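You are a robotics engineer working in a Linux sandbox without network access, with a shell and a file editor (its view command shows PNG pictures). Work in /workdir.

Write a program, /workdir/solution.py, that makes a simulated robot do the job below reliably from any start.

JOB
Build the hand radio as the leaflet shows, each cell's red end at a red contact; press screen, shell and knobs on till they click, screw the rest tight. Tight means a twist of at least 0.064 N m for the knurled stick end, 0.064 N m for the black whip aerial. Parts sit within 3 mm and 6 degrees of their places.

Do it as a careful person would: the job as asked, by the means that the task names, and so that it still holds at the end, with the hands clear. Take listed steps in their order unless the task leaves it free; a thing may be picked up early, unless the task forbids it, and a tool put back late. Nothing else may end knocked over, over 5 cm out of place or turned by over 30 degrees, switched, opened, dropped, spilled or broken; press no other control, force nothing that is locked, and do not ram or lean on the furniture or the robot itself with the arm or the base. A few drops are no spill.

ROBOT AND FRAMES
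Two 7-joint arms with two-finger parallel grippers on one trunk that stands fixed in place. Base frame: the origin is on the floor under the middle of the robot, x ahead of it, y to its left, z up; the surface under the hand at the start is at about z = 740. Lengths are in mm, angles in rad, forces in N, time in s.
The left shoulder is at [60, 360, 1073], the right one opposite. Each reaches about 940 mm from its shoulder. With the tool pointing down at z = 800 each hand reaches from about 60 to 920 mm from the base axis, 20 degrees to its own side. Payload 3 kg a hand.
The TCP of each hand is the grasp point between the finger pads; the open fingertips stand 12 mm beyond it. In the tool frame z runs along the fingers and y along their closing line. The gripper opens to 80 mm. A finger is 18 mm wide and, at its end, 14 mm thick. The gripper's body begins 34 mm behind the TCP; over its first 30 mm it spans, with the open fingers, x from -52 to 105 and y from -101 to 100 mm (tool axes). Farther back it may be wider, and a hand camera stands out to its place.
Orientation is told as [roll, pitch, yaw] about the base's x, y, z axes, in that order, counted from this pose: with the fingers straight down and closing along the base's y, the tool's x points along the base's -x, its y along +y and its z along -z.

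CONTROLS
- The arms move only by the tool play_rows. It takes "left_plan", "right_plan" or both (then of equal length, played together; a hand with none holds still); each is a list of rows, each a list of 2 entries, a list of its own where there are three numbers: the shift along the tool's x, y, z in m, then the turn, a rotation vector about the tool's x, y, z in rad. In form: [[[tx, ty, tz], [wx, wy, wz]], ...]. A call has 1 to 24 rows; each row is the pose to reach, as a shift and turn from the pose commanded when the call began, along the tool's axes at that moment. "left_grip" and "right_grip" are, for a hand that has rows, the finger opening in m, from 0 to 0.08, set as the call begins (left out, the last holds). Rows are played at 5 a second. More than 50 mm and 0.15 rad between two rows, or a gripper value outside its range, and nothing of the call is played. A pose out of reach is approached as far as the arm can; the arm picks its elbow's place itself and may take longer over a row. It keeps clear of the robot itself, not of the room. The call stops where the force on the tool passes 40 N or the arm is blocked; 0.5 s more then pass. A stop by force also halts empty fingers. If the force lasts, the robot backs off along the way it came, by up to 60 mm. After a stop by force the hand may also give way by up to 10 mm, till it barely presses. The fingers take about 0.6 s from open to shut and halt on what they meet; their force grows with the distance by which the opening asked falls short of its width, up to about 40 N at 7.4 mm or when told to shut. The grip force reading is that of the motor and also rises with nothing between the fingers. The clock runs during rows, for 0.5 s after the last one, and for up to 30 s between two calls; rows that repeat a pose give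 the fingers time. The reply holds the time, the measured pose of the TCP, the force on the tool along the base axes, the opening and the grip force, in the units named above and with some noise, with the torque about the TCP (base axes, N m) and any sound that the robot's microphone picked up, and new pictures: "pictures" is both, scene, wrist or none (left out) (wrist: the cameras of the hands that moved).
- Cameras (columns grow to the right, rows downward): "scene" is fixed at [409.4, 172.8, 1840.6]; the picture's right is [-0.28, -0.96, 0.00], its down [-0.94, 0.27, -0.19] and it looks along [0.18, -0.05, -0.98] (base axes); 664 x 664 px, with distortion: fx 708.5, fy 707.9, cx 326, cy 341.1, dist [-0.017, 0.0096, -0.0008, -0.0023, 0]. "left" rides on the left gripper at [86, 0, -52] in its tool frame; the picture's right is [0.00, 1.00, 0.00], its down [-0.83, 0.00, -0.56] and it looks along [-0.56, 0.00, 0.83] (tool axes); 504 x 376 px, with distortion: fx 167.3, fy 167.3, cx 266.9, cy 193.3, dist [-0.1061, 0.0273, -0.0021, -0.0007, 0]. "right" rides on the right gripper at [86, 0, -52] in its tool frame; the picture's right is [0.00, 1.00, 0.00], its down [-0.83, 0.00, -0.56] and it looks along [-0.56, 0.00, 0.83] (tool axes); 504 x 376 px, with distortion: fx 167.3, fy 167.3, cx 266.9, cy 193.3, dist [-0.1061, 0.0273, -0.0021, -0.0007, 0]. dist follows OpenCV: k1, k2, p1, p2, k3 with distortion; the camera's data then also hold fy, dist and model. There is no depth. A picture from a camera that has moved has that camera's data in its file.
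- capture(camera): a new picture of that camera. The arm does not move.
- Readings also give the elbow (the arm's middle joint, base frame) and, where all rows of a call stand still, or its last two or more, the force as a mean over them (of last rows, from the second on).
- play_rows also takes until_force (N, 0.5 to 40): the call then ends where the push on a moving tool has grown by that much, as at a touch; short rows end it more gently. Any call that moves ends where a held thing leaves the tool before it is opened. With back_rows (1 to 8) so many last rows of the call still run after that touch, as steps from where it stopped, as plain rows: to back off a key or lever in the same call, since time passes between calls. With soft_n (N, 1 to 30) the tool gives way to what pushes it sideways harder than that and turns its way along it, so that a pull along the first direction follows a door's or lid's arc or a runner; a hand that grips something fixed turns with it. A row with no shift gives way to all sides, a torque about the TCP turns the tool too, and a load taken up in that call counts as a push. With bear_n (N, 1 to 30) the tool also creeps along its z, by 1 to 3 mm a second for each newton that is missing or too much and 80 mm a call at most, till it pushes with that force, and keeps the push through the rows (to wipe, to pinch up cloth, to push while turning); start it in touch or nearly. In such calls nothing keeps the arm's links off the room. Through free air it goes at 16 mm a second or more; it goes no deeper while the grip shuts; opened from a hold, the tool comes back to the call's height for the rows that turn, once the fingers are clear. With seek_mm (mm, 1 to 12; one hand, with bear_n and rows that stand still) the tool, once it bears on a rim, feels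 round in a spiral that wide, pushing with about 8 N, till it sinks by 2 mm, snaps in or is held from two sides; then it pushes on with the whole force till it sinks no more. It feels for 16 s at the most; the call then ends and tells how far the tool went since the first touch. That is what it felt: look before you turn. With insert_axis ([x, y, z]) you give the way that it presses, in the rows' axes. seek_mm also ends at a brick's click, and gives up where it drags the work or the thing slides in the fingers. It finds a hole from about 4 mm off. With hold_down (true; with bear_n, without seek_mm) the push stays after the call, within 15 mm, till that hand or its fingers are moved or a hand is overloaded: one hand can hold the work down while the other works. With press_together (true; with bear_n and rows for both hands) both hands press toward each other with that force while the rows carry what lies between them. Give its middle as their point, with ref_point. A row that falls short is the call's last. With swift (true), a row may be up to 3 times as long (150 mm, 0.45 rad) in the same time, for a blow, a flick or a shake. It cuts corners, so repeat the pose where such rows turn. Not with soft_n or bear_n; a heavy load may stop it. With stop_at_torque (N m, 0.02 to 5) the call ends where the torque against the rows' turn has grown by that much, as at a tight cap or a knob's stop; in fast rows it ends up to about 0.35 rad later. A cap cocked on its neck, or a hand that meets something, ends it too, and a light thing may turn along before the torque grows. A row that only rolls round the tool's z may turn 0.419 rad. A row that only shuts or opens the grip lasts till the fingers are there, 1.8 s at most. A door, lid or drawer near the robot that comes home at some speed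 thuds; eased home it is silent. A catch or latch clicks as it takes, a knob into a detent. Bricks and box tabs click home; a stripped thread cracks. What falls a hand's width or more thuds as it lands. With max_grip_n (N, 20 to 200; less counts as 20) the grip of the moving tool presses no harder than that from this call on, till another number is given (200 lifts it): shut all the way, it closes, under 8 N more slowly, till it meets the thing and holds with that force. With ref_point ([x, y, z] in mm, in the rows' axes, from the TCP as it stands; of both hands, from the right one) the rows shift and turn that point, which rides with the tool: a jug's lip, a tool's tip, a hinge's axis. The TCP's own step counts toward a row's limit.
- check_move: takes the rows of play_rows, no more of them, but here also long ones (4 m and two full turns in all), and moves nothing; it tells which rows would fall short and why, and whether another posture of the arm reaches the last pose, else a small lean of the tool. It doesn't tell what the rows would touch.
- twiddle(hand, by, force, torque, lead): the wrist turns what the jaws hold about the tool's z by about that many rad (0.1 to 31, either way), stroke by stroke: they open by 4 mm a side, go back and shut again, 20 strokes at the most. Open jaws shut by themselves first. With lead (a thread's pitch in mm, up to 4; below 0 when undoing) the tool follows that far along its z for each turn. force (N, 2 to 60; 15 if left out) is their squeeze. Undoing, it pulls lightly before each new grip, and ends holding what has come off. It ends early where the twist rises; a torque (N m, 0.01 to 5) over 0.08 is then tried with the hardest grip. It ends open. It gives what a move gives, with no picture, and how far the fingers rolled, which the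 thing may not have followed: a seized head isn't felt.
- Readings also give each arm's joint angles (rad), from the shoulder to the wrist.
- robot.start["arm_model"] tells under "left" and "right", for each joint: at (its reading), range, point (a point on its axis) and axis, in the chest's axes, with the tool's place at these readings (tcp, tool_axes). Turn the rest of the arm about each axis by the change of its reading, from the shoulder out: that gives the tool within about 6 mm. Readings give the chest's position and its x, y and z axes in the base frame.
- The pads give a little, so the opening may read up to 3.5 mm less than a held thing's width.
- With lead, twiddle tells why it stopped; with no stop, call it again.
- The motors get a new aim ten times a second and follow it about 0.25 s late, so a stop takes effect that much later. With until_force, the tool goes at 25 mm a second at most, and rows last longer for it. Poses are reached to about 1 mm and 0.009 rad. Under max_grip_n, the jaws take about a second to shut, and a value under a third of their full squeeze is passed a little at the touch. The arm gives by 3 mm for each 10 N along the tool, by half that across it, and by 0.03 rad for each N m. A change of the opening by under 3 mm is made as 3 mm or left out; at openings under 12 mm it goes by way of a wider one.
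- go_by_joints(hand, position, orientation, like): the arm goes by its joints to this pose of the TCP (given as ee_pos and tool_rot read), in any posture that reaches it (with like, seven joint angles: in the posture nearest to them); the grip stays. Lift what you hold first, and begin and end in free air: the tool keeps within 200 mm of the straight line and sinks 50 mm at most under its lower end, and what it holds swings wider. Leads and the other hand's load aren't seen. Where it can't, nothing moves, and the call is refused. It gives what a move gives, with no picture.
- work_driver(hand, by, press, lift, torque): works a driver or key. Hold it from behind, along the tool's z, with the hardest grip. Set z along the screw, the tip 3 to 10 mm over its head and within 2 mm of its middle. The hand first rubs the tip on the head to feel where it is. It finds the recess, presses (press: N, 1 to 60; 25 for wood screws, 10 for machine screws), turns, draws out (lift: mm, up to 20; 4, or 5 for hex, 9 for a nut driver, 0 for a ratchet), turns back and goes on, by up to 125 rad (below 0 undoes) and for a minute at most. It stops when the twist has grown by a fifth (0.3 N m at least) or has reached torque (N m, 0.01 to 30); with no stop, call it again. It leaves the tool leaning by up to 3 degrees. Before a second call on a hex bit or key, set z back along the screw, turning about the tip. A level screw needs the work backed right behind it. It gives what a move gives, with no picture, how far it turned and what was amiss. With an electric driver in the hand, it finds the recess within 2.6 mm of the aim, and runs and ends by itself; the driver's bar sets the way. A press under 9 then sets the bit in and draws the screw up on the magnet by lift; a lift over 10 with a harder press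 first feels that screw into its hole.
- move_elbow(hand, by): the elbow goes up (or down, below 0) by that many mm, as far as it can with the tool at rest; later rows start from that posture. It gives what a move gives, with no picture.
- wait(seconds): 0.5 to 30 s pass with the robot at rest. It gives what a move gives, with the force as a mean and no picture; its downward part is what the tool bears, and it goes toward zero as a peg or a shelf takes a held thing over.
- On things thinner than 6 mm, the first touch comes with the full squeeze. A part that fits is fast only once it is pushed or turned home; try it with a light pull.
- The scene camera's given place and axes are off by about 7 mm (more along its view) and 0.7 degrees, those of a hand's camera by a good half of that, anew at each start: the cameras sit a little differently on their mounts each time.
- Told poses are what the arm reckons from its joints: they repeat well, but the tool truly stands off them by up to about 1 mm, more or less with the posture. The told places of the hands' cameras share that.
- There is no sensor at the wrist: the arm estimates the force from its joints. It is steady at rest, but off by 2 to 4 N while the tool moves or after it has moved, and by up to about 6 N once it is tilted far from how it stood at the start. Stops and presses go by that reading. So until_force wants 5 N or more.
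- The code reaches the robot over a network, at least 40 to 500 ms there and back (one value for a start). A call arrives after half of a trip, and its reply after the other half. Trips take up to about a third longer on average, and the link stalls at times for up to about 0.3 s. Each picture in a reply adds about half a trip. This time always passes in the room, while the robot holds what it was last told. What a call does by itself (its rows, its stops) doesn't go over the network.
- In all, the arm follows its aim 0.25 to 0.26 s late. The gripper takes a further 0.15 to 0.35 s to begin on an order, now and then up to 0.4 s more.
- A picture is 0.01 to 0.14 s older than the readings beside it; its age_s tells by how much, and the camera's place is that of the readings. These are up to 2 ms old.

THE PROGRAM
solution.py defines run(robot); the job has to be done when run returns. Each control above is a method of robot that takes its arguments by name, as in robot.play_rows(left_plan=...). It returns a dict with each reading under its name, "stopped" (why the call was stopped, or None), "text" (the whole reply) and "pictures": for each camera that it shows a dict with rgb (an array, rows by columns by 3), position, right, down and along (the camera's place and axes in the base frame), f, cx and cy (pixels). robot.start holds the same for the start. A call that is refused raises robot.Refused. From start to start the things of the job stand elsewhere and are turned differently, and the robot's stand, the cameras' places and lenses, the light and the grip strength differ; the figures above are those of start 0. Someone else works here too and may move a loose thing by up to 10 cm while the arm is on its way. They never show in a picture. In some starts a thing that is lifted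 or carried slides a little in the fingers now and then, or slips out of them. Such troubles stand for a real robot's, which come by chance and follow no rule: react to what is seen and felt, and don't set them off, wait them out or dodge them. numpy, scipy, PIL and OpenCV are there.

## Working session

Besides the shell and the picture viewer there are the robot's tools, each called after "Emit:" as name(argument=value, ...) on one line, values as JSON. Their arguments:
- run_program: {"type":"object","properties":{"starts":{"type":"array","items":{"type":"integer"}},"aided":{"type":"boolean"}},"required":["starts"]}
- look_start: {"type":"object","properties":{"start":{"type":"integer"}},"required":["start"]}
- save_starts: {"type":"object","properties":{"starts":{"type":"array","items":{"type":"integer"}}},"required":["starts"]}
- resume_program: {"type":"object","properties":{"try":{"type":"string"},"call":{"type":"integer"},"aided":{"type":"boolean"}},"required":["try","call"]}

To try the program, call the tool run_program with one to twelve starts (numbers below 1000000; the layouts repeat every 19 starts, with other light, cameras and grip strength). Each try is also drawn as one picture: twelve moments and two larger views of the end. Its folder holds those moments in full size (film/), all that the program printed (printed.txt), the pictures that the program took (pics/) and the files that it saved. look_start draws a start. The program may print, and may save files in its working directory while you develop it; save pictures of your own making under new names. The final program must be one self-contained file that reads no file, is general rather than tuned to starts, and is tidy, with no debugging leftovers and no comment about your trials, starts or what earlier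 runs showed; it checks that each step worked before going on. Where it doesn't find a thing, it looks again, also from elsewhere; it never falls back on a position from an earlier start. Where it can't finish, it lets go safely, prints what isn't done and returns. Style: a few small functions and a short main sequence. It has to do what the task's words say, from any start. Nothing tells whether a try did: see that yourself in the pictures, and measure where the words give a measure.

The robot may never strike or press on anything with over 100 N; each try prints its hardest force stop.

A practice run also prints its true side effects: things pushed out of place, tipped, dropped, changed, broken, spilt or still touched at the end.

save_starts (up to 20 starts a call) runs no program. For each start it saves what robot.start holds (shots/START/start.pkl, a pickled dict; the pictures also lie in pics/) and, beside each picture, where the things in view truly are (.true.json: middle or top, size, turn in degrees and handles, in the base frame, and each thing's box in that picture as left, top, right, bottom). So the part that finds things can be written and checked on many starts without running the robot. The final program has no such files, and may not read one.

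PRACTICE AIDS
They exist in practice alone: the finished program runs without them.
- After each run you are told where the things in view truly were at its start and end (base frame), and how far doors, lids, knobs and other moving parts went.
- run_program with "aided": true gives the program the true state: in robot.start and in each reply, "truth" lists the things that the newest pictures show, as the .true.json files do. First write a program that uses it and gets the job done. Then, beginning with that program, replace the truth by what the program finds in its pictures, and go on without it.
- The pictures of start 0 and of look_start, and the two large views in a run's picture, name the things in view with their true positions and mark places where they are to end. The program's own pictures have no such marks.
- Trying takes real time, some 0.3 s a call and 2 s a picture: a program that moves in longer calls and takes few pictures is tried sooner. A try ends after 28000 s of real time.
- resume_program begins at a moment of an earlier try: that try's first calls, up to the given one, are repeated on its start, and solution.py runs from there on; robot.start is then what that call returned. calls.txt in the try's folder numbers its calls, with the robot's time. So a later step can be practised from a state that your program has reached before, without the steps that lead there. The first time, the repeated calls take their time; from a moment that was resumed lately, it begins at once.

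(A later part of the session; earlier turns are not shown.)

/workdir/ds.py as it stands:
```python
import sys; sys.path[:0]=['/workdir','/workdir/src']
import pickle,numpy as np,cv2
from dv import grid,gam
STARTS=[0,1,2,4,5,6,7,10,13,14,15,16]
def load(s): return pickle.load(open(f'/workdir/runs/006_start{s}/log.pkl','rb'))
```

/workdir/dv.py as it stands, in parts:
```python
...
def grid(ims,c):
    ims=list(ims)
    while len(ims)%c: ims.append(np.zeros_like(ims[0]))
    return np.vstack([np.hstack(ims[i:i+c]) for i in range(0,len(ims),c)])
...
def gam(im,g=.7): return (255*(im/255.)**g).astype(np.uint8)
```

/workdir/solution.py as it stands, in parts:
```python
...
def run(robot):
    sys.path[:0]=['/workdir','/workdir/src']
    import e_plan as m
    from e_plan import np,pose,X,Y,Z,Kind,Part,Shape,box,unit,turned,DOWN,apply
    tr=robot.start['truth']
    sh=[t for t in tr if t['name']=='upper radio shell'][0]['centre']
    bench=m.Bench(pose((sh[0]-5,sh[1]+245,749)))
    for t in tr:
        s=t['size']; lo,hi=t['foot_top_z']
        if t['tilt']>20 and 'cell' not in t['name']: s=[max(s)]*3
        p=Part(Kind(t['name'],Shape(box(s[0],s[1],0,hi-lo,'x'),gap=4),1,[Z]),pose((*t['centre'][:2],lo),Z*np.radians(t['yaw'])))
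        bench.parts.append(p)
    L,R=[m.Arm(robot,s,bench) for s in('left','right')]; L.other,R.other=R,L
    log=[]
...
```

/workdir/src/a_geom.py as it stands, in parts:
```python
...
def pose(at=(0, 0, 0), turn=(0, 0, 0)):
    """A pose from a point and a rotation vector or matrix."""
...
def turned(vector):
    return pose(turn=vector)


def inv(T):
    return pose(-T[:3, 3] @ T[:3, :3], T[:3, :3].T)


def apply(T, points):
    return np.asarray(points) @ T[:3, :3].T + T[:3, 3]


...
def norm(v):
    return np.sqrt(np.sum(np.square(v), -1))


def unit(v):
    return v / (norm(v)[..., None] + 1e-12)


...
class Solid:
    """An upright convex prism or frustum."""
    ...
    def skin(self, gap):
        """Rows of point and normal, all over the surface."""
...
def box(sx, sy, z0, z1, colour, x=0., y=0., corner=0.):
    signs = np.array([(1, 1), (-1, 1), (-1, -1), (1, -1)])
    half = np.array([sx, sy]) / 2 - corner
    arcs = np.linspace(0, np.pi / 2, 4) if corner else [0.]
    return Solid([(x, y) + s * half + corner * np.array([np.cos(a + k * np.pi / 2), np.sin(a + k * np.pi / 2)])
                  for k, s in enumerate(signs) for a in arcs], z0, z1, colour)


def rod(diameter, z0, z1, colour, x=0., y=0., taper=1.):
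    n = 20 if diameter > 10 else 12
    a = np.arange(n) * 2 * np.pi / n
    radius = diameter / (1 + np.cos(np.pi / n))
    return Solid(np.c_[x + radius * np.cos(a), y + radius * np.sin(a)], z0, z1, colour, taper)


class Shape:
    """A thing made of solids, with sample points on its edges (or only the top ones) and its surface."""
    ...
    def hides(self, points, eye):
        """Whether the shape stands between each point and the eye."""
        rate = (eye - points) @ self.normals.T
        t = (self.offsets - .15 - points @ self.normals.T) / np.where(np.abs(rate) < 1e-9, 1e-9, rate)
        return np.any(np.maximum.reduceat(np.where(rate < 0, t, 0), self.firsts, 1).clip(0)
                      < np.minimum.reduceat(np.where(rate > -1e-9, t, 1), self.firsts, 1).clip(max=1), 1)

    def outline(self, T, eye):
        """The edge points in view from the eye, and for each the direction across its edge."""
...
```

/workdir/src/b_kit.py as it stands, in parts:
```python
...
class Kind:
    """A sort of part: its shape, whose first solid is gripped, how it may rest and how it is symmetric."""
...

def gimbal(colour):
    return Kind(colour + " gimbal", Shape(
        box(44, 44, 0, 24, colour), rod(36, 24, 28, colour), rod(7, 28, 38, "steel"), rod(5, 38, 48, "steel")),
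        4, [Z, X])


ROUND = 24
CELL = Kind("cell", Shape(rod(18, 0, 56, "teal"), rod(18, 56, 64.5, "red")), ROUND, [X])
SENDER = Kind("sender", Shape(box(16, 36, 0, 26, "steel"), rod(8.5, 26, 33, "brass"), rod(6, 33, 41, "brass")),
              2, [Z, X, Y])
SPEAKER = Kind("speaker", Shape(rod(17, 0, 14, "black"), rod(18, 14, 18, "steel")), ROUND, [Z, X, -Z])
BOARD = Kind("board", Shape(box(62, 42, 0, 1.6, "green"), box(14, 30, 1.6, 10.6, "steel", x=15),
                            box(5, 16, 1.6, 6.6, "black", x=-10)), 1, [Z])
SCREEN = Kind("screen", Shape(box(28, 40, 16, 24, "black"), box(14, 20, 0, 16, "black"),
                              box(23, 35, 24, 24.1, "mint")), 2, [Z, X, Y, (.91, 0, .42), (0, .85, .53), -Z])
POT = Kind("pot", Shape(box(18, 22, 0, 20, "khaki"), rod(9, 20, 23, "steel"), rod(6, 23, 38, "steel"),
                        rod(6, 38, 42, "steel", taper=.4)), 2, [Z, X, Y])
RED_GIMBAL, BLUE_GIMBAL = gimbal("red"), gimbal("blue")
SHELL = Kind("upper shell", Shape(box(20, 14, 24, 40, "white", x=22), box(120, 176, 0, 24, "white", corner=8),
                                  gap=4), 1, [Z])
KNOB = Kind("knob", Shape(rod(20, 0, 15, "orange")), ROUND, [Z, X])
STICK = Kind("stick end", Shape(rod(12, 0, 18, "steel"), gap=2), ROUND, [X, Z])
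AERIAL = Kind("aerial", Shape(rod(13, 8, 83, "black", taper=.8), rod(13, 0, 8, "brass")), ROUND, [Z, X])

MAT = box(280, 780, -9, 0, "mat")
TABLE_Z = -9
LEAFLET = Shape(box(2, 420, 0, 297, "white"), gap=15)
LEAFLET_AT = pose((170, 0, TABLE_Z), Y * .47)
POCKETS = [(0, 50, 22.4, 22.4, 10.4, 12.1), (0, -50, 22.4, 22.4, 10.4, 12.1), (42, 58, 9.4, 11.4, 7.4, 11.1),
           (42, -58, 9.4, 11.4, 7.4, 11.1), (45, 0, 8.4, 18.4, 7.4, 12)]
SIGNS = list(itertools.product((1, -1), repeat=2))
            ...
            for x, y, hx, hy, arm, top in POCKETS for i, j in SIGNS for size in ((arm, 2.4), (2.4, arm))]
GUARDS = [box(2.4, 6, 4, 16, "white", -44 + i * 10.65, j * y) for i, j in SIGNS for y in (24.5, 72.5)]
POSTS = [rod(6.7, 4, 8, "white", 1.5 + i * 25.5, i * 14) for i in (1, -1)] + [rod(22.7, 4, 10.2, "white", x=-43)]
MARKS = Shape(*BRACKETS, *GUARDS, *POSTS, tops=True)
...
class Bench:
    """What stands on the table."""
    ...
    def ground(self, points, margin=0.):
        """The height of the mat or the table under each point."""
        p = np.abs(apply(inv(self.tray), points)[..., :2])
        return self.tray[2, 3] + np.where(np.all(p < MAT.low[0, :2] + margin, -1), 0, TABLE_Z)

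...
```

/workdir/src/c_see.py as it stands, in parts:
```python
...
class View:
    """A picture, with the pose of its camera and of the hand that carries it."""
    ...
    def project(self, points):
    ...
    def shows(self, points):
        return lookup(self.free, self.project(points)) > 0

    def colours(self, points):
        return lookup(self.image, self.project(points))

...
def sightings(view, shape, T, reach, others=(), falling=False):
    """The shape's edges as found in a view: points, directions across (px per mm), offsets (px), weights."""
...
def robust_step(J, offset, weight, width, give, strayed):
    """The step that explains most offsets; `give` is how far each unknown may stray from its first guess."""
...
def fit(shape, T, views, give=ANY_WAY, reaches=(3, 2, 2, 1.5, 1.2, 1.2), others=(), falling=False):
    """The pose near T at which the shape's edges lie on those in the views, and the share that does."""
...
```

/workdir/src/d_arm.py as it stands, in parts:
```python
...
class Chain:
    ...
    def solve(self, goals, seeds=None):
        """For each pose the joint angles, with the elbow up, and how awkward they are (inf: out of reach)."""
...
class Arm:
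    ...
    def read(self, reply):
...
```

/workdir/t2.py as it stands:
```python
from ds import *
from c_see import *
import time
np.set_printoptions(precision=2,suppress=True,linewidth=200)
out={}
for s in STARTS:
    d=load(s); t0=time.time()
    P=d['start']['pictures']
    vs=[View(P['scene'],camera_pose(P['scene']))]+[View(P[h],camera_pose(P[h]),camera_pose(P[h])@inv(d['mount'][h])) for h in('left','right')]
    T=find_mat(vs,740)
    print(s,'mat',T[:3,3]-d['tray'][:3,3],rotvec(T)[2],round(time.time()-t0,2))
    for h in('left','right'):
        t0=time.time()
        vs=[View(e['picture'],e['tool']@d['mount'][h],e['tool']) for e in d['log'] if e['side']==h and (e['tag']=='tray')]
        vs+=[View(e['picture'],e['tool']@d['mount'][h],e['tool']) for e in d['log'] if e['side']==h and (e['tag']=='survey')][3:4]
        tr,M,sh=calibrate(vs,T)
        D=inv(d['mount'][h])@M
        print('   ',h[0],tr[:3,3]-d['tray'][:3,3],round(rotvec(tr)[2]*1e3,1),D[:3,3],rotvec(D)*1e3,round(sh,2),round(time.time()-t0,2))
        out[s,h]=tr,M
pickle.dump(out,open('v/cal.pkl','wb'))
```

```bash
cd /workdir && cat >> ds.py <<'E'
from c_see import *
np.set_printoptions(precision=2,suppress=True,linewidth=220)
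def views_of(s,d=None):
    d=d or load(s); cal=pickle.load(open('/workdir/v/cal.pkl','rb'))
    out=[]
    for e in d['log']:
        v=View(e['picture'],e['tool']@cal[s,e['side']][1],e['tool']); v.tag=e['tag']; v.side=e['side']; out.append(v)
    return d,out,cal[s,'left'][0]
def crop(v,c,half,n=240,draw=(),g=.7,col=(0,255,255)):
    c=np.array(c,float); dd=unit(c-v.eye); up=Z if abs(dd[2])<.995 else v.camera[:3,1]
    r=unit(np.cross(dd,up)); dn=np.cross(dd,r); k=(np.arange(n)+.5-n/2)/n*2*half
    uv=v.project(c+k[None,:,None]*r+k[:,None,None]*dn).astype(np.float32)
    im=gam(cv2.remap(np.ascontiguousarray(v.picture['rgb'][...,::-1]),uv[...,0],uv[...,1],cv2.INTER_CUBIC),g)
    for sh,T in draw:
        P,_=sh.outline(T,v.eye); q=P-v.eye; q=q*(norm(c-v.eye)/(q@dd))[:,None]
        for a,b in zip(q@r,q@dn):
            cv2.circle(im,(int((a/half+1)*n/2*16-8),int((b/half+1)*n/2*16-8)),12,col,-1,cv2.LINE_AA,4)
    return im
def label(im,t): cv2.putText(im,str(t),(3,13),0,.45,(255,255,255),3); cv2.putText(im,str(t),(3,13),0,.45,(0,0,0)); return im
NAMES={'round cell':CELL,'red stick gimbal':RED_GIMBAL,'blue stick gimbal':BLUE_GIMBAL,'trim pot':POT,'small speaker':SPEAKER,'main circuit board':BOARD,'sender module':SENDER,'radio screen':SCREEN,'upper radio shell':SHELL,'orange trim knob':KNOB,'knurled stick end':STICK,'black whip aerial':AERIAL}
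E
cat > t3.py <<'E'
from ds import *
rows={}
for s in [0,2,5,14]:
    d,vs,tray=views_of(s)
    for i,t in enumerate(d['truth']):
        for v in [v for v in vs if v.tag==i][:3]:
            rows.setdefault(t['name'],[]).append(label(crop(v,t['centre'],max(t['size'])*.72,200),f"{s} t{t['tilt']}"))
cv2.imwrite('v/a.png',grid([im for k in ['sender module','radio screen'] for im in rows[k][:12]]+rows['trim pot'][:24],8))
cv2.imwrite('v/b.png',grid([im for k in ['red stick gimbal','small speaker','main circuit board','orange trim knob','knurled stick end','black whip aerial'] for im in rows[k][:8]],8))
E
python3 t3.py
```

```text
(no output)
```

View /workdir/v/a.png

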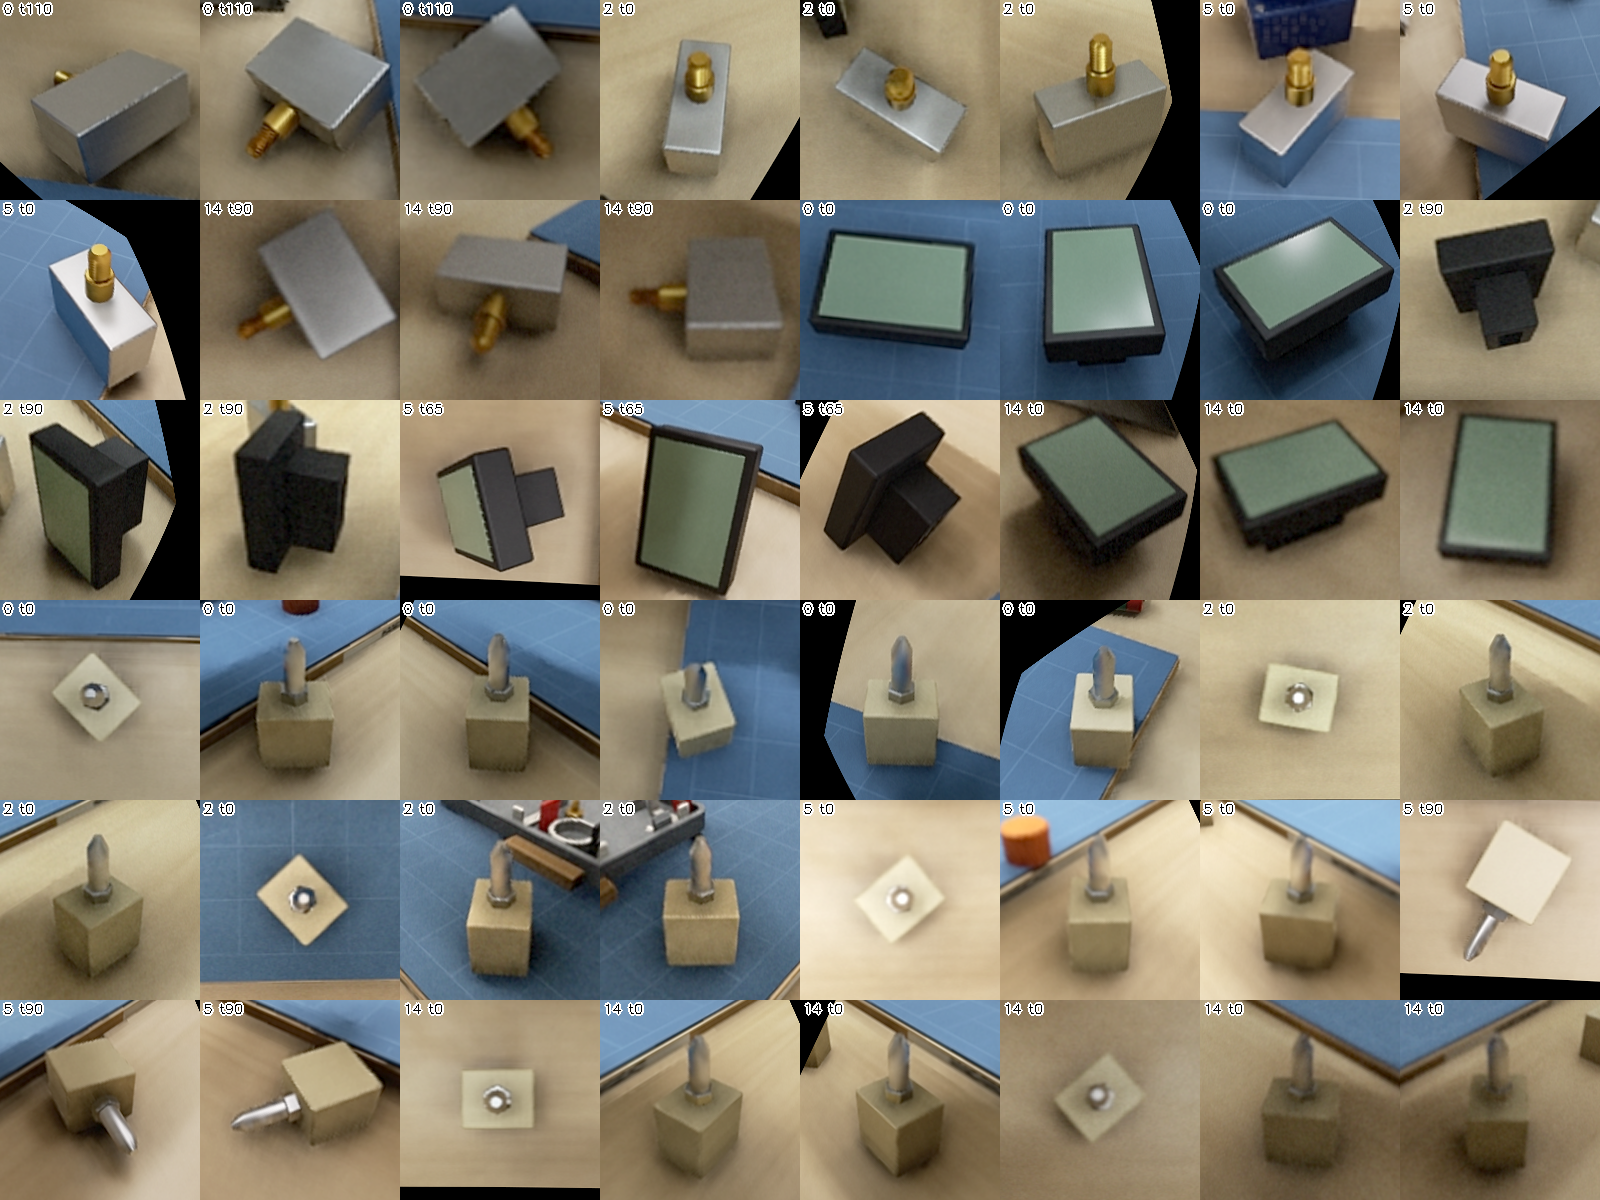

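View /workdir/v/b.png

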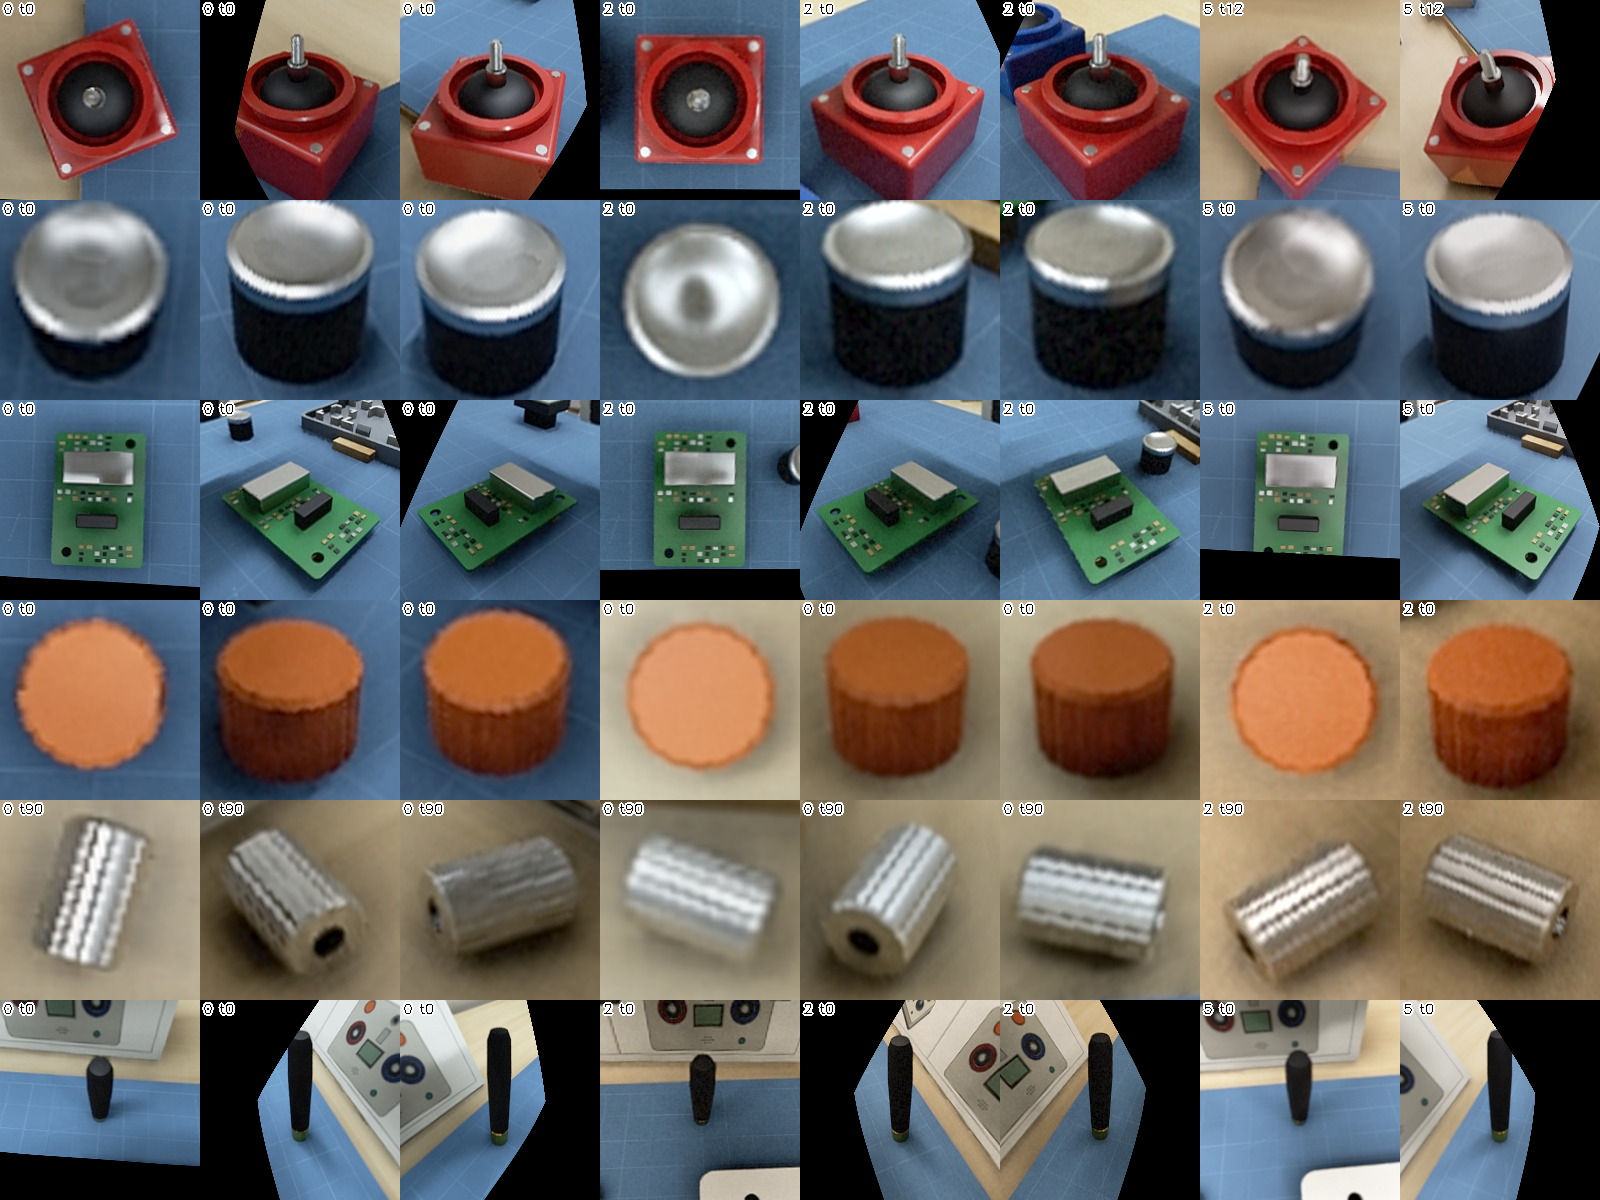

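```bash
cd /workdir && cat > dims.py <<'E'
from ds import *
def poly(d,n,z0,z1): a=np.arange(n)*2*np.pi/n; return Solid(np.c_[np.cos(a),np.sin(a)]*d/2,z0,z1,'x')
M={
'sender module':(dict(a=16,b=36,h=24,d1=8.5,h1=32,d2=6,h2=41),lambda a,b,h,d1,h1,d2,h2:[box(a,b,0,h,0),rod(d1,h,h1,0),rod(d2,h1,h2,0)]),
'radio screen':(dict(a=28,b=40,h=16,H=24,fa=13,fb=22,ga=23,gb=35),lambda a,b,h,H,fa,fb,ga,gb:[box(a,b,h,H,0),box(fa,fb,0,h,0),box(ga,gb,H,H+.05,0)]),
'trim pot':(dict(a=18,b=22,h=20,d1=9,h1=23,d2=6,h2=37,H=42),lambda a,b,h,d1,h1,d2,h2,H:[box(a,b,0,h,0),rod(d1,h,h1,0),rod(d2,h1,h2,0),rod(d2,h2,H,0,taper=.4)]),
'red stick gimbal':(dict(a=44,h=24,d1=38,h1=28,d0=31,d2=7,h2=37,d3=4.5,H=48),lambda a,h,d1,h1,d0,d2,h2,d3,H:[box(a,a,0,h,0),rod(d1,h,h1,0),rod(d0,h1,h1+.05,0),rod(d2,h1,h2,0),rod(d3,h2,H,0)]),
'small speaker':(dict(d=18,h=15,d1=18,H=18),lambda d,h,d1,H:[rod(d,0,h,0),rod(d1,h,H,0)]),
'orange trim knob':(dict(d=20,d1=20,H=15),lambda d,d1,H:[rod(d,0,H,0,taper=d1/d)]),
'main circuit board':(dict(a=62,b=42,h=1.6,ca=15,cb=30,ch=10,cx=13,ha=7,hb=18,hh=10.6,hx=-10.5),lambda a,b,h,ca,cb,ch,cx,ha,hb,hh,hx:[box(a,b,0,h,0,corner=2.5),box(ca,cb,h,ch,0,x=cx),box(ha,hb,h,hh,0,x=hx)]),
'black whip aerial':(dict(d=10,h=7,d1=10.5,d2=13,h2=68,d3=10,H=83),lambda d,h,d1,d2,h2,d3,H:[rod(d,0,h,0),rod(d1,h,h2,0,taper=d2/d1),rod(d2,h2,H,0,taper=d3/d2)]),
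'upper radio shell':(dict(a=120,b=176,h=24,c=8,la=20,lb=14,lh=40,lx=22,g=38,wa=29,wb=41,wx=-9,p=9,q=13),lambda a,b,h,c,la,lb,lh,lx,g,wa,wb,wx,p,q:[box(a,b,0,h,0,corner=c),box(la,lb,h,lh,0,x=lx),rod(g,h,h+.05,0,y=50),rod(g,h,h+.05,0,y=-50),box(wa,wb,h,h+.05,0,x=wx),rod(p,h,h+.05,0,42,58),rod(p,h,h+.05,0,42,-58),rod(q,h,h+.05,0,45,0)]),
'round cell':(dict(d=18,h=57,H=64.5,d1=18),lambda d,h,H,d1:[rod(d,0,h,0),rod(d1,h,H,0)]),
'knurled stick end':(dict(d=12,H=18),lambda d,H:[rod(d,0,H,0)]),
}
D={s:views_of(s) for s in STARTS}
for name in sys.argv[1:] or M:
    name=[n for n in M if name in n][0]
    p,f=M[name]; p=dict(p); inst=[]
    for s,(d,vs,tray) in D.items():
        for i,t in enumerate(d['truth']):
            if t['name']!=name: continue
            c=np.array(t['centre']); V=[v for v in vs if v.tag==i]; yaw=np.radians(t['yaw'])
            if 'cell' in name:
                if t['foot_top_z'][1]-t['foot_top_z'][0]>21: continue
                T=pose(c,Z*yaw)@turned(Y*np.pi/2)@pose(-Z*32.5); inst.append([T,V,ANY_WAY])
            elif 'stick end' in name:
                best=max([fit(STICK.shape,pose(c+Z*.5,Z*(yaw+a))@turned(Y*np.pi/2)@pose(-Z*9),V) for a in np.arange(6)*np.pi/6],key=lambda r:r[1]); inst.append([best[0],V,ANY_WAY])
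            elif t['tilt']<2:
                z=740 if t['foot_top_z'][0]<745 else 749
                if 'board' in name: z=756
                inst.append([pose((c[0],c[1],z+.5),Z*(yaw+np.pi/2)),V,np.array([20,20,.03,1e-5,1e-5,.5])])
            elif 'screen' in name:
                R0=[pose(c,Z*(a))@r@pose(-Z*12) for a in np.arange(24)*np.pi/12 for r in SCREEN.rests[1:5]]
                best=max([fit(Shape(*f(**p)),T,V,reaches=(4,3,2,1.5)) for T in R0[::1]],key=lambda r:r[1]); inst.append([best[0],V,ANY_WAY]); print(s,t['tilt'],best[1],best[0][2,:3])
    for it,reach in enumerate((3,2.5,2,2,1.5,1.5,1.2,1.2)):
        sh=Shape(*f(**p)); shs=[Shape(*f(**{**p,k:p[k]+1e-4})) for k in p]
        from scipy.spatial import cKDTree
        tr=cKDTree(sh.edge[:,:3]); dP=np.stack([(s2.edge[:,:3]-sh.edge[:,:3])/1e-4 if len(s2.edge)==len(sh.edge) else 0*sh.edge[:,:3] for s2 in shs],-1)
        rows=[];shares=[]
        for I in inst:
            I[0],share=fit(sh,I[0],I[1],give=I[2],reaches=(reach,reach)); shares.append(share)
            P,A,o,w=map(np.concatenate,zip(*[sightings(v,sh,I[0],reach) for v in I[1]]))
            j=tr.query(apply(inv(I[0]),P))[1]
            J=np.einsum('ni,nik->nk',A@I[0][:3,:3],dP[j])
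            Jp=np.c_[A,np.cross(P-I[0][:3,3],A)]; ww=w/(1+(o/reach)**2)**2
            J=J-Jp@np.linalg.solve((Jp.T*ww)@Jp+np.diag(I[2]**-2.),(Jp.T*ww)@J)
            rows.append(np.c_[J,o,w])
        R=np.vstack(rows); st=robust_step(R[:,:-2],R[:,-2],R[:,-1],reach*.7,np.ones(len(p)),0)
        p={k:v+s for (k,v),s in zip(p.items(),st)}
    print(name,len(inst),{k:round(float(v),2) for k,v in p.items()},np.sort(shares)[[0,len(shares)//2,-1]],flush=True)
    sh=Shape(*f(**p))
    cv2.imwrite(f"v/d_{name.split()[-1]}.png",np.hstack([crop(v,apply(I[0],sh.corners.mean(0)),np.ptp(sh.corners,axis=0).max()*.7,266,[(sh,I[0])]) for I in inst[1:3] for v in I[1]]))
E
time python3 dims.py && python3 -c "
import cv2,numpy as np
cv2.imwrite('v/a.png',np.vstack([cv2.imread(f'v/d_{n}.png') for n in 'module screen pot gimbal board shell'.split()]))"
```

```text
sender module 8 {'a': 15.35, 'b': 35.43, 'h': 23.02, 'd1': 8.04, 'h1': 31.11, 'd2': 5.82, 'h2': 39.44} [0.47 0.53 0.64]
2 90 0.4959507301102831 [0. 1. 0.]
5 65 0.5198049827400116 [-0.    0.9   0.44]
6 65 0.48775345800121533 [0.9  0.   0.43]
13 65 0.47287058543548466 [0.9  0.01 0.43]
radio screen 12 {'a': 27.39, 'b': 39.48, 'h': 14.93, 'H': 23.91, 'fa': 13.81, 'fb': 25.83, 'ga': 23.11, 'gb': 35.1} [0.54 0.66 0.78]
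trim pot 19 {'a': 17.68, 'b': 21.67, 'h': 21.02, 'd1': 8.24, 'h1': 21.91, 'd2': 5.92, 'h2': 36.57, 'H': 41.6} [0.55 0.62 0.7 ]
red stick gimbal 8 {'a': 43.41, 'h': 24.36, 'd1': 37.68, 'h1': 30.92, 'd0': 30.73, 'd2': 6.43, 'h2': 37.92, 'd3': 4.04, 'H': 46.62} [0.44 0.6  0.66]
small speaker 12 {'d': 17.68, 'h': 14.57, 'd1': 17.99, 'H': 17.05} [0.4  0.61 0.72]
orange trim knob 21 {'d': 19.85, 'd1': 19.97, 'H': 13.59} [0.51 0.72 0.82]
main circuit board 12 {'a': 62.02, 'b': 42.04, 'h': 0.76, 'ca': 13.83, 'cb': 29.79, 'ch': 9.93, 'cx': 12.94, 'ha': 5.86, 'hb': 17.38, 'hh': 9.03, 'hx': -10.04} [0.58 0.71 0.77]
black whip aerial 12 {'d': 10.0, 'h': 12.58, 'd1': 12.86, 'd2': 12.59, 'h2': 66.07, 'd3': 9.39, 'H': 82.19} [0.45 0.53 0.56]
upper radio shell 12 {'a': 120.32, 'b': 176.43, 'h': 23.1, 'c': 8.91, 'la': 19.24, 'lb': 12.07, 'lh': 39.85, 'lx': 20.75, 'g': 38.81, 'wa': 29.12, 'wb': 40.94, 'wx': -8.95, 'p': 8.83, 'q': 12.86} [0.73 0.81 0.86]
round cell 18 {'d': 18.08, 'h': 56.13, 'H': 63.72, 'd1': 17.77} [0.58 0.68 0.79]
knurled stick end 24 {'d': 11.51, 'H': 17.03} [0.42 0.55 0.62]
real	0m37.765s
user	0m44.420s
sys	0m2.062s
```

View /workdir/v/a.png

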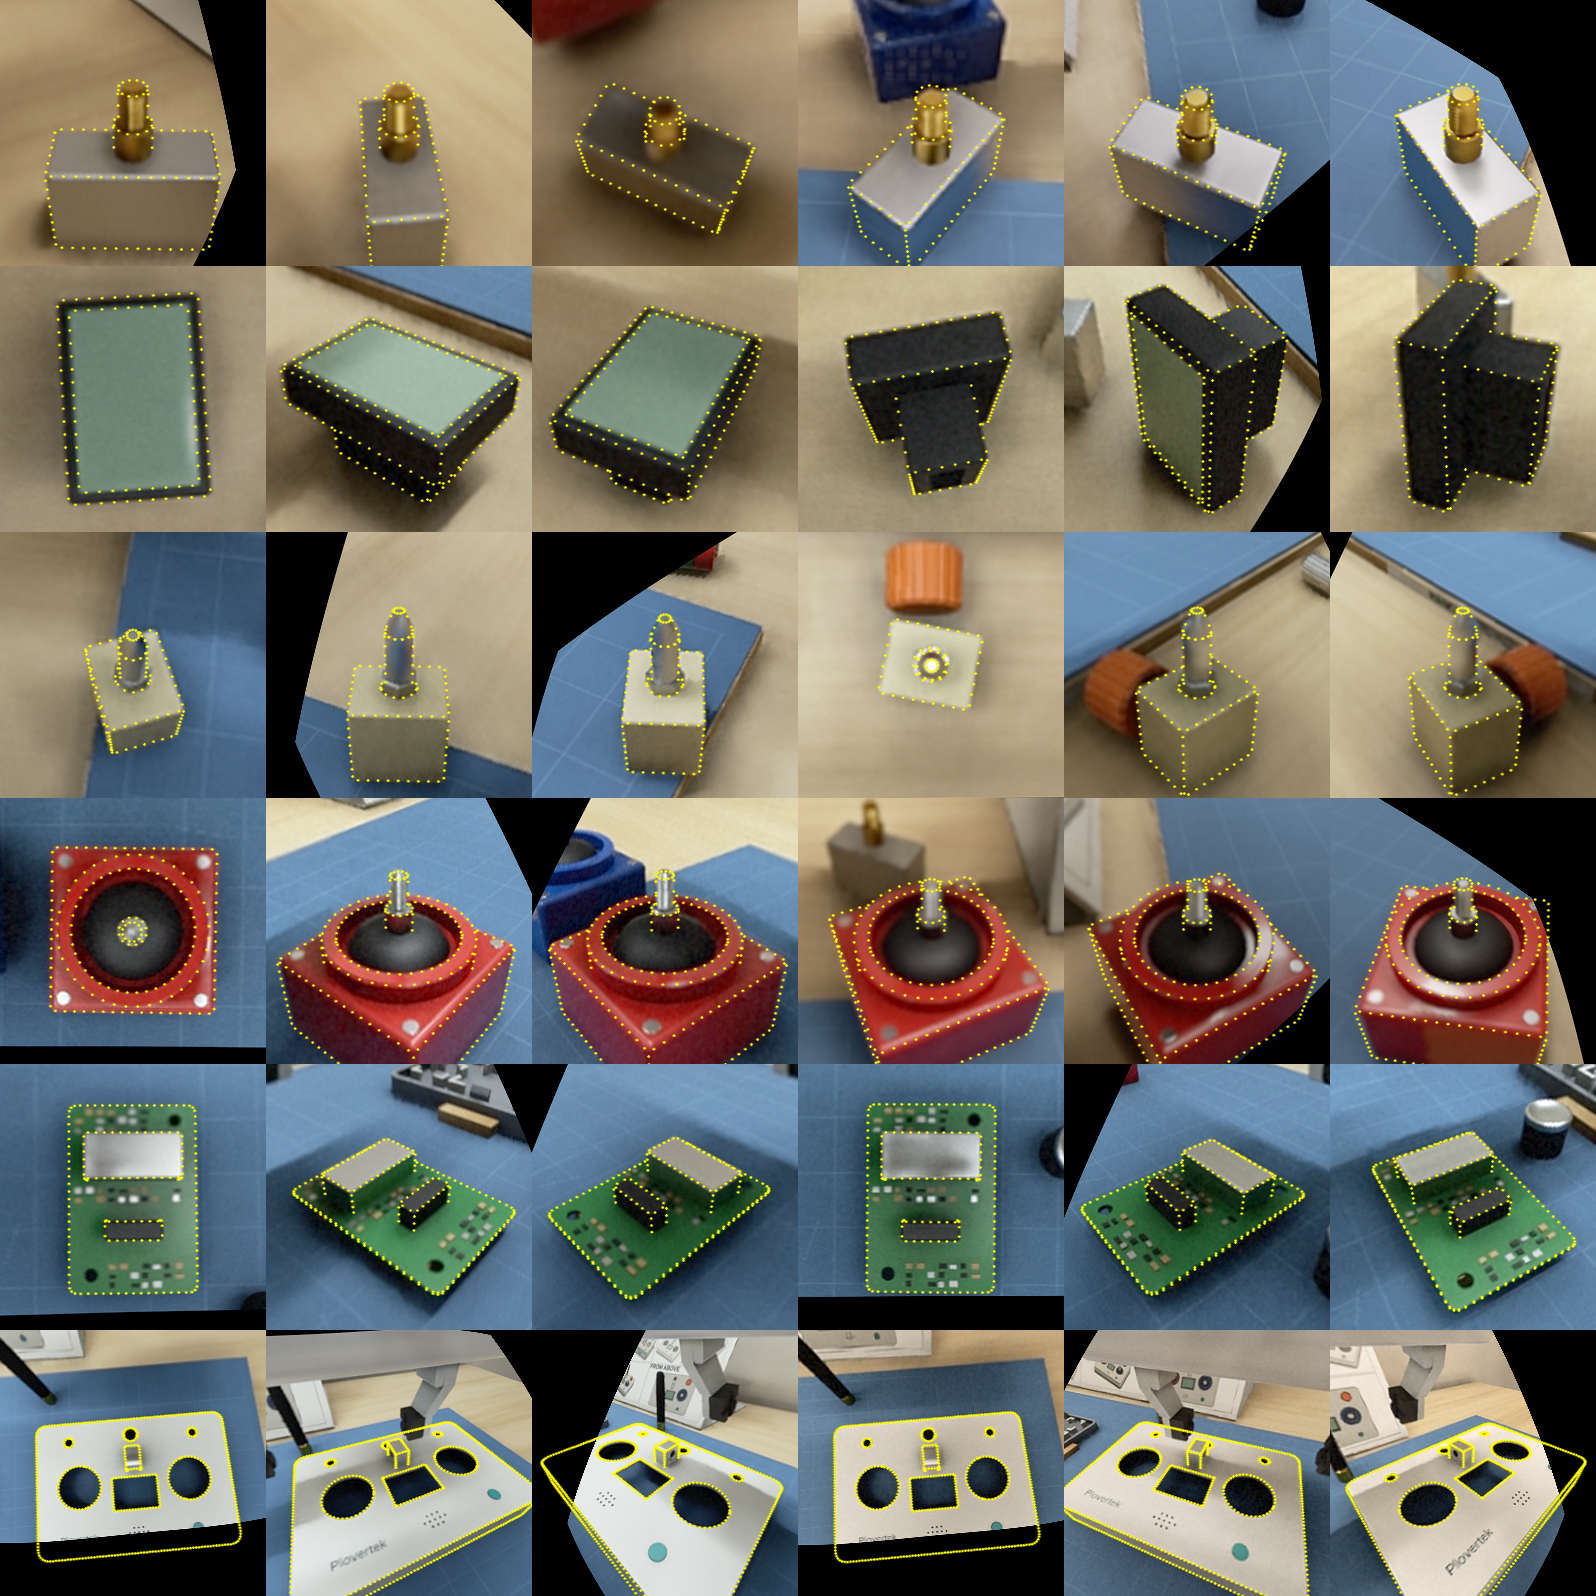

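```bash
cd /workdir && python3 - <<'E'
s=open('/workdir/src/b_kit.py').read()
i=s.index('def gimbal('); j=s.index('MAT = box')
s=s[:i]+'''def gimbal(colour):
    return Kind(colour + " gimbal", Shape(
        box(43.6, 43.6, 0, 25, colour), rod(38, 25, 31.3, colour), rod(31, 31.3, 31.4, "any"),
        rod(6.5, 31.4, 38.4, "any"), rod(4, 38.4, 47.4, "steel"), gap=3), 4, [Z, X])


ROUND = 24
CELL = Kind("cell", Shape(rod(18, 0, 56.4, "teal"), rod(18, 56.4, 64, "red")), ROUND, [X])
SENDER = Kind("sender", Shape(box(15.6, 35.6, 0, 23.6, "steel"), rod(8, 23.6, 31.6, "brass"),
                              rod(5.8, 31.6, 40.4, "brass")), 2, [Z, X, Y, (.94, 0, -.34)])
SPEAKER = Kind("speaker", Shape(rod(17.8, 0, 15, "black"), rod(18, 15, 17.6, "steel")), ROUND, [Z, X, -Z])
BOARD = Kind("board", Shape(box(62, 42, 0, 1.4, "green", corner=2.5), box(14, 30, 1.4, 10.4, "any", x=13),
                            box(6, 17.5, 1.4, 9.6, "black", x=-10)), 1, [Z])
SCREEN = Kind("screen", Shape(box(27.6, 39.6, 15, 24, "black"), box(14, 26, 0, 15, "black"),
                              box(23, 35, 24, 24.1, "mint")), 2, [Z, X, Y, (.9, 0, .43), (0, .9, .43), -Z])
POT = Kind("pot", Shape(box(17.8, 21.8, 0, 21.6, "khaki"), rod(8.4, 21.6, 23.5, "steel"), rod(6, 23.5, 37, "steel"),
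                        rod(6, 37, 42, "steel", taper=.4)), 2, [Z, X, Y])
RED_GIMBAL, BLUE_GIMBAL = gimbal("red"), gimbal("blue")
SHELL = Kind("upper shell", Shape(
    box(19.4, 12, 23.6, 40, "white", x=20.8), box(120.3, 176.3, 0, 23.6, "white", corner=9),
    box(29, 41, 23.6, 23.7, "any", x=-9), rod(13, 23.6, 23.7, "any", x=45),
    *(rod(d, 23.6, 23.7, "any", x, i * y) for d, x, y in ((39, 0, 50), (9, 42, 58)) for i in (1, -1)), gap=4), 1, [Z])
KNOB = Kind("knob", Shape(rod(20, 0, 14.4, "orange"), rod(6, -.1, 0, "bore"), gap=2), ROUND, [Z, X, -Z])
STICK = Kind("stick end", Shape(rod(11.6, 0, 17.4, "steel"), rod(4.4, -.1, 0, "bore"), gap=1.6), ROUND, [X, Z, -Z])
AERIAL = Kind("aerial", Shape(rod(10.4, 7, 66, "black", taper=1.25), rod(10, 0, 7, "any"),
                              rod(13, 66, 82.6, "black", taper=.72)), ROUND, [Z, X])

'''+s[j:]
s=s.replace('10.4, 12.1)','10.4, 12.6)').replace('7.4, 11.1)','7.4, 11.6)').replace('7.4, 12)]','7.4, 12.5)]').replace('GUARDS = [box(2.4, 6, 4, 16,','GUARDS = [box(2.4, 6, 4, 16.5,').replace('rod(6.7, 4, 8,','rod(6.7, 4, 8.5,').replace('rod(22.7, 4, 10.2','rod(22.7, 4, 10.7')
open('/workdir/src/b_kit.py','w').write(s)
E
python3 t2.py >/dev/null; cat > t4.py <<'E'
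from ds import *
S={}
for s in STARTS:
    d,vs,tray=views_of(s); B=Bench(tray)
    for i,t in enumerate(d['truth']):
        K=NAMES[t['name']]; c=np.array(t['centre']); V=[v for v in vs if v.tag==i]; yaw=np.radians(t['yaw'])
        if K in(CELL,STICK): T=pose(c,Z*yaw)@turned(Y*np.pi/2)@pose(-K.middle)
        elif t['tilt']<2: T=pose(c,Z*(yaw+np.pi/2))@pose(-K.middle)
        else: continue
        T,sh=fit(K.shape,T,V)
        if sh<.4: continue
        for v in V+[v for v in vs if v.tag=='survey' and norm(v.eye-c)<330]:
            P=apply(T,K.shape.skin[:,:3]); N=K.shape.skin[:,3:]@T[:3,:3].T
            ok=(np.sum(unit(v.eye-P)*N,1)>.3)&v.shows(P)&~K.shape.hides(K.shape.skin[:,:3],apply(inv(T),v.eye))
            for col in set(K.shape.colours):
                k=ok&(K.shape.colours==col); C=v.colours(P[k]); S.setdefault(col,[]).append(C[np.random.permutation(len(C))[:12]])
    for v in vs:
        P=np.c_[np.random.uniform(-300,170,150),np.random.uniform(-500,500,150),np.zeros(150)]; P=apply(tray,P); P[:,2]=B.ground(P)
        ok=v.shows(P)&(norm(P-v.eye)<300)&(norm(P[:,None,:2]-np.array([t['centre'][:2] for t in d['truth']])).min(1)>70)&(norm((P-tray[:3,3]-[0,-120,0])*[1,.4,0])>130)
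        for col,k in(('mat',P[:,2]>745),('table',P[:,2]<745)): S.setdefault(col,[]).append(v.colours(P[ok&k]))
S={k:np.vstack(v) for k,v in S.items()}
pickle.dump(S,open('v/cols.pkl','wb'))
im=np.full((900,1600,3),255,np.uint8)
for k,C in S.items():
    L=np.log(C+10); a=L[:,0]-L[:,1]; b=L[:,2]-L[:,1]; l=L.mean(1)
    print(k.ljust(7),len(C),'r-g',np.percentile(a,[3,25,50,75,97]),'b-g',np.percentile(b,[3,25,50,75,97]),'l',np.percentile(l,[3,25,50,75,97]))
E
python3 t4.py
```

```text
teal    1711 r-g [-1.13 -0.94 -0.82 -0.61 -0.24] b-g [-0.24 -0.06 -0.02  0.01  0.1 ] l [3.42 4.09 4.41 4.7  5.06]
red     2112 r-g [0.21 0.73 1.05 1.34 1.7 ] b-g [-0.43 -0.19 -0.08  0.04  0.34] l [3.15 3.7  4.05 4.4  4.94]
steel   3351 r-g [-0.34 -0.02  0.04  0.1   0.21] b-g [-0.4  -0.2  -0.06  0.    0.3 ] l [3.7  4.4  4.7  4.96 5.38]
any     3422 r-g [-0.7  -0.27 -0.02  0.04  1.27] b-g [-0.48 -0.07 -0.01  0.17  0.73] l [2.61 3.35 4.   4.82 5.49]
khaki   1240 r-g [0.02 0.06 0.12 0.17 0.29] b-g [-0.66 -0.46 -0.32 -0.24 -0.15] l [3.67 4.15 4.6  5.07 5.32]
blue    672 r-g [-0.88 -0.62 -0.44 -0.21  0.07] b-g [0.06 0.46 0.62 0.77 0.98] l [3.07 3.58 4.04 4.4  5.1 ]
black   2514 r-g [-0.73 -0.24 -0.1  -0.02  0.13] b-g [-0.59 -0.16 -0.03  0.12  0.36] l [2.49 2.71 3.29 3.97 4.58]
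green   1152 r-g [-0.95 -0.71 -0.55 -0.35 -0.1 ] b-g [-0.73 -0.55 -0.42 -0.27 -0.09] l [3.14 3.95 4.34 4.57 4.93]
mint    480 r-g [-0.25 -0.22 -0.18 -0.14 -0.04] b-g [-0.28 -0.21 -0.17 -0.14 -0.04] l [4.18 4.58 4.76 4.98 5.2 ]
white   1008 r-g [-0.06 -0.02  0.01  0.04  0.07] b-g [-0.12 -0.06 -0.03 -0.01  0.03] l [4.47 5.21 5.33 5.42 5.57]Traceback (most recent call last):
  File "/workdir/t4.py", line 26, in <module>
    print(k.ljust(7),len(C),'r-g',np.percentile(a,[3,25,50,75,97]),'b-g',np.percentile(b,[3,25,50,75,97]),'l',np.percentile(l,[3,25,50,75,97]))
                                  ~~~~~~~~~~~~~^^^^^^^^^^^^^^^^^^^
    return _quantile_unchecked(
        a, q, axis, out, overwrite_input, method, keepdims, weights)
    return _ureduce(a,
                    func=_quantile_ureduce_func,
    ...<5 lines>...
                    overwrite_input=overwrite_input,
                    method=method)
    r = func(a, **kwargs)
    result = _quantile(arr,
                       quantiles=q,
    ...<2 lines>...
                       out=out,
                       weights=wgt)
    slices_having_nans = np.isnan(arr[-1, ...])
                                  ~~~^^^^^^^^^
IndexError: index -1 is out of bounds for axis 0 with size 0
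```

```bash
cd /workdir && python3 -c "
from ds import *
S=pickle.load(open('v/cols.pkl','rb'))
for k,C in S.items():
    if len(C)==0 or k not in('orange','brass','mat','table','bore'): continue
    L=np.log(C+10); a=L[:,0]-L[:,1]; b=L[:,2]-L[:,1]; l=L.mean(1)
    print(k.ljust(7),len(C),'r-g',np.percentile(a,[3,25,50,75,97]),'b-g',np.percentile(b,[3,25,50,75,97]),'l',np.percentile(l,[3,25,50,75,97]))
d=load(0)
ims=[]
for s in [0,1,2,4,5,6,7,10]:
    d,vs,tray=views_of(s)
    for i,t in enumerate(d['truth']):
        if 'stick end' in t['name']:
            yaw=np.radians(t['yaw']); a=np.array([np.cos(yaw),np.sin(yaw),0])
            V=[v for v in vs if v.tag==i]
            for v in V: ims.append(label(crop(v,t['centre'],14,130),'%d %.1f'%(s,unit(v.eye-t['centre'])@a)))
cv2.imwrite('v/a.png',grid(ims,12))
"
```

```text
orange  1365 r-g [0.27 0.53 0.7  0.85 1.11] b-g [-1.03 -0.79 -0.65 -0.47  0.  ] l [3.11 3.79 4.36 4.68 5.05]
mat     2011 r-g [-0.44 -0.39 -0.33 -0.29 -0.01] b-g [-0.01  0.23  0.27  0.29  0.34] l [3.98 4.53 4.73 4.84 5.04]
table   3220 r-g [-0.3   0.08  0.12  0.17  0.25] b-g [-0.4  -0.33 -0.28 -0.23  0.24] l [4.31 4.85 5.02 5.15 5.31]
brass   453 r-g [0.09 0.21 0.27 0.36 0.51] b-g [-1.34 -1.06 -0.81 -0.57 -0.2 ] l [3.37 3.9  4.23 4.54 4.89]
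```

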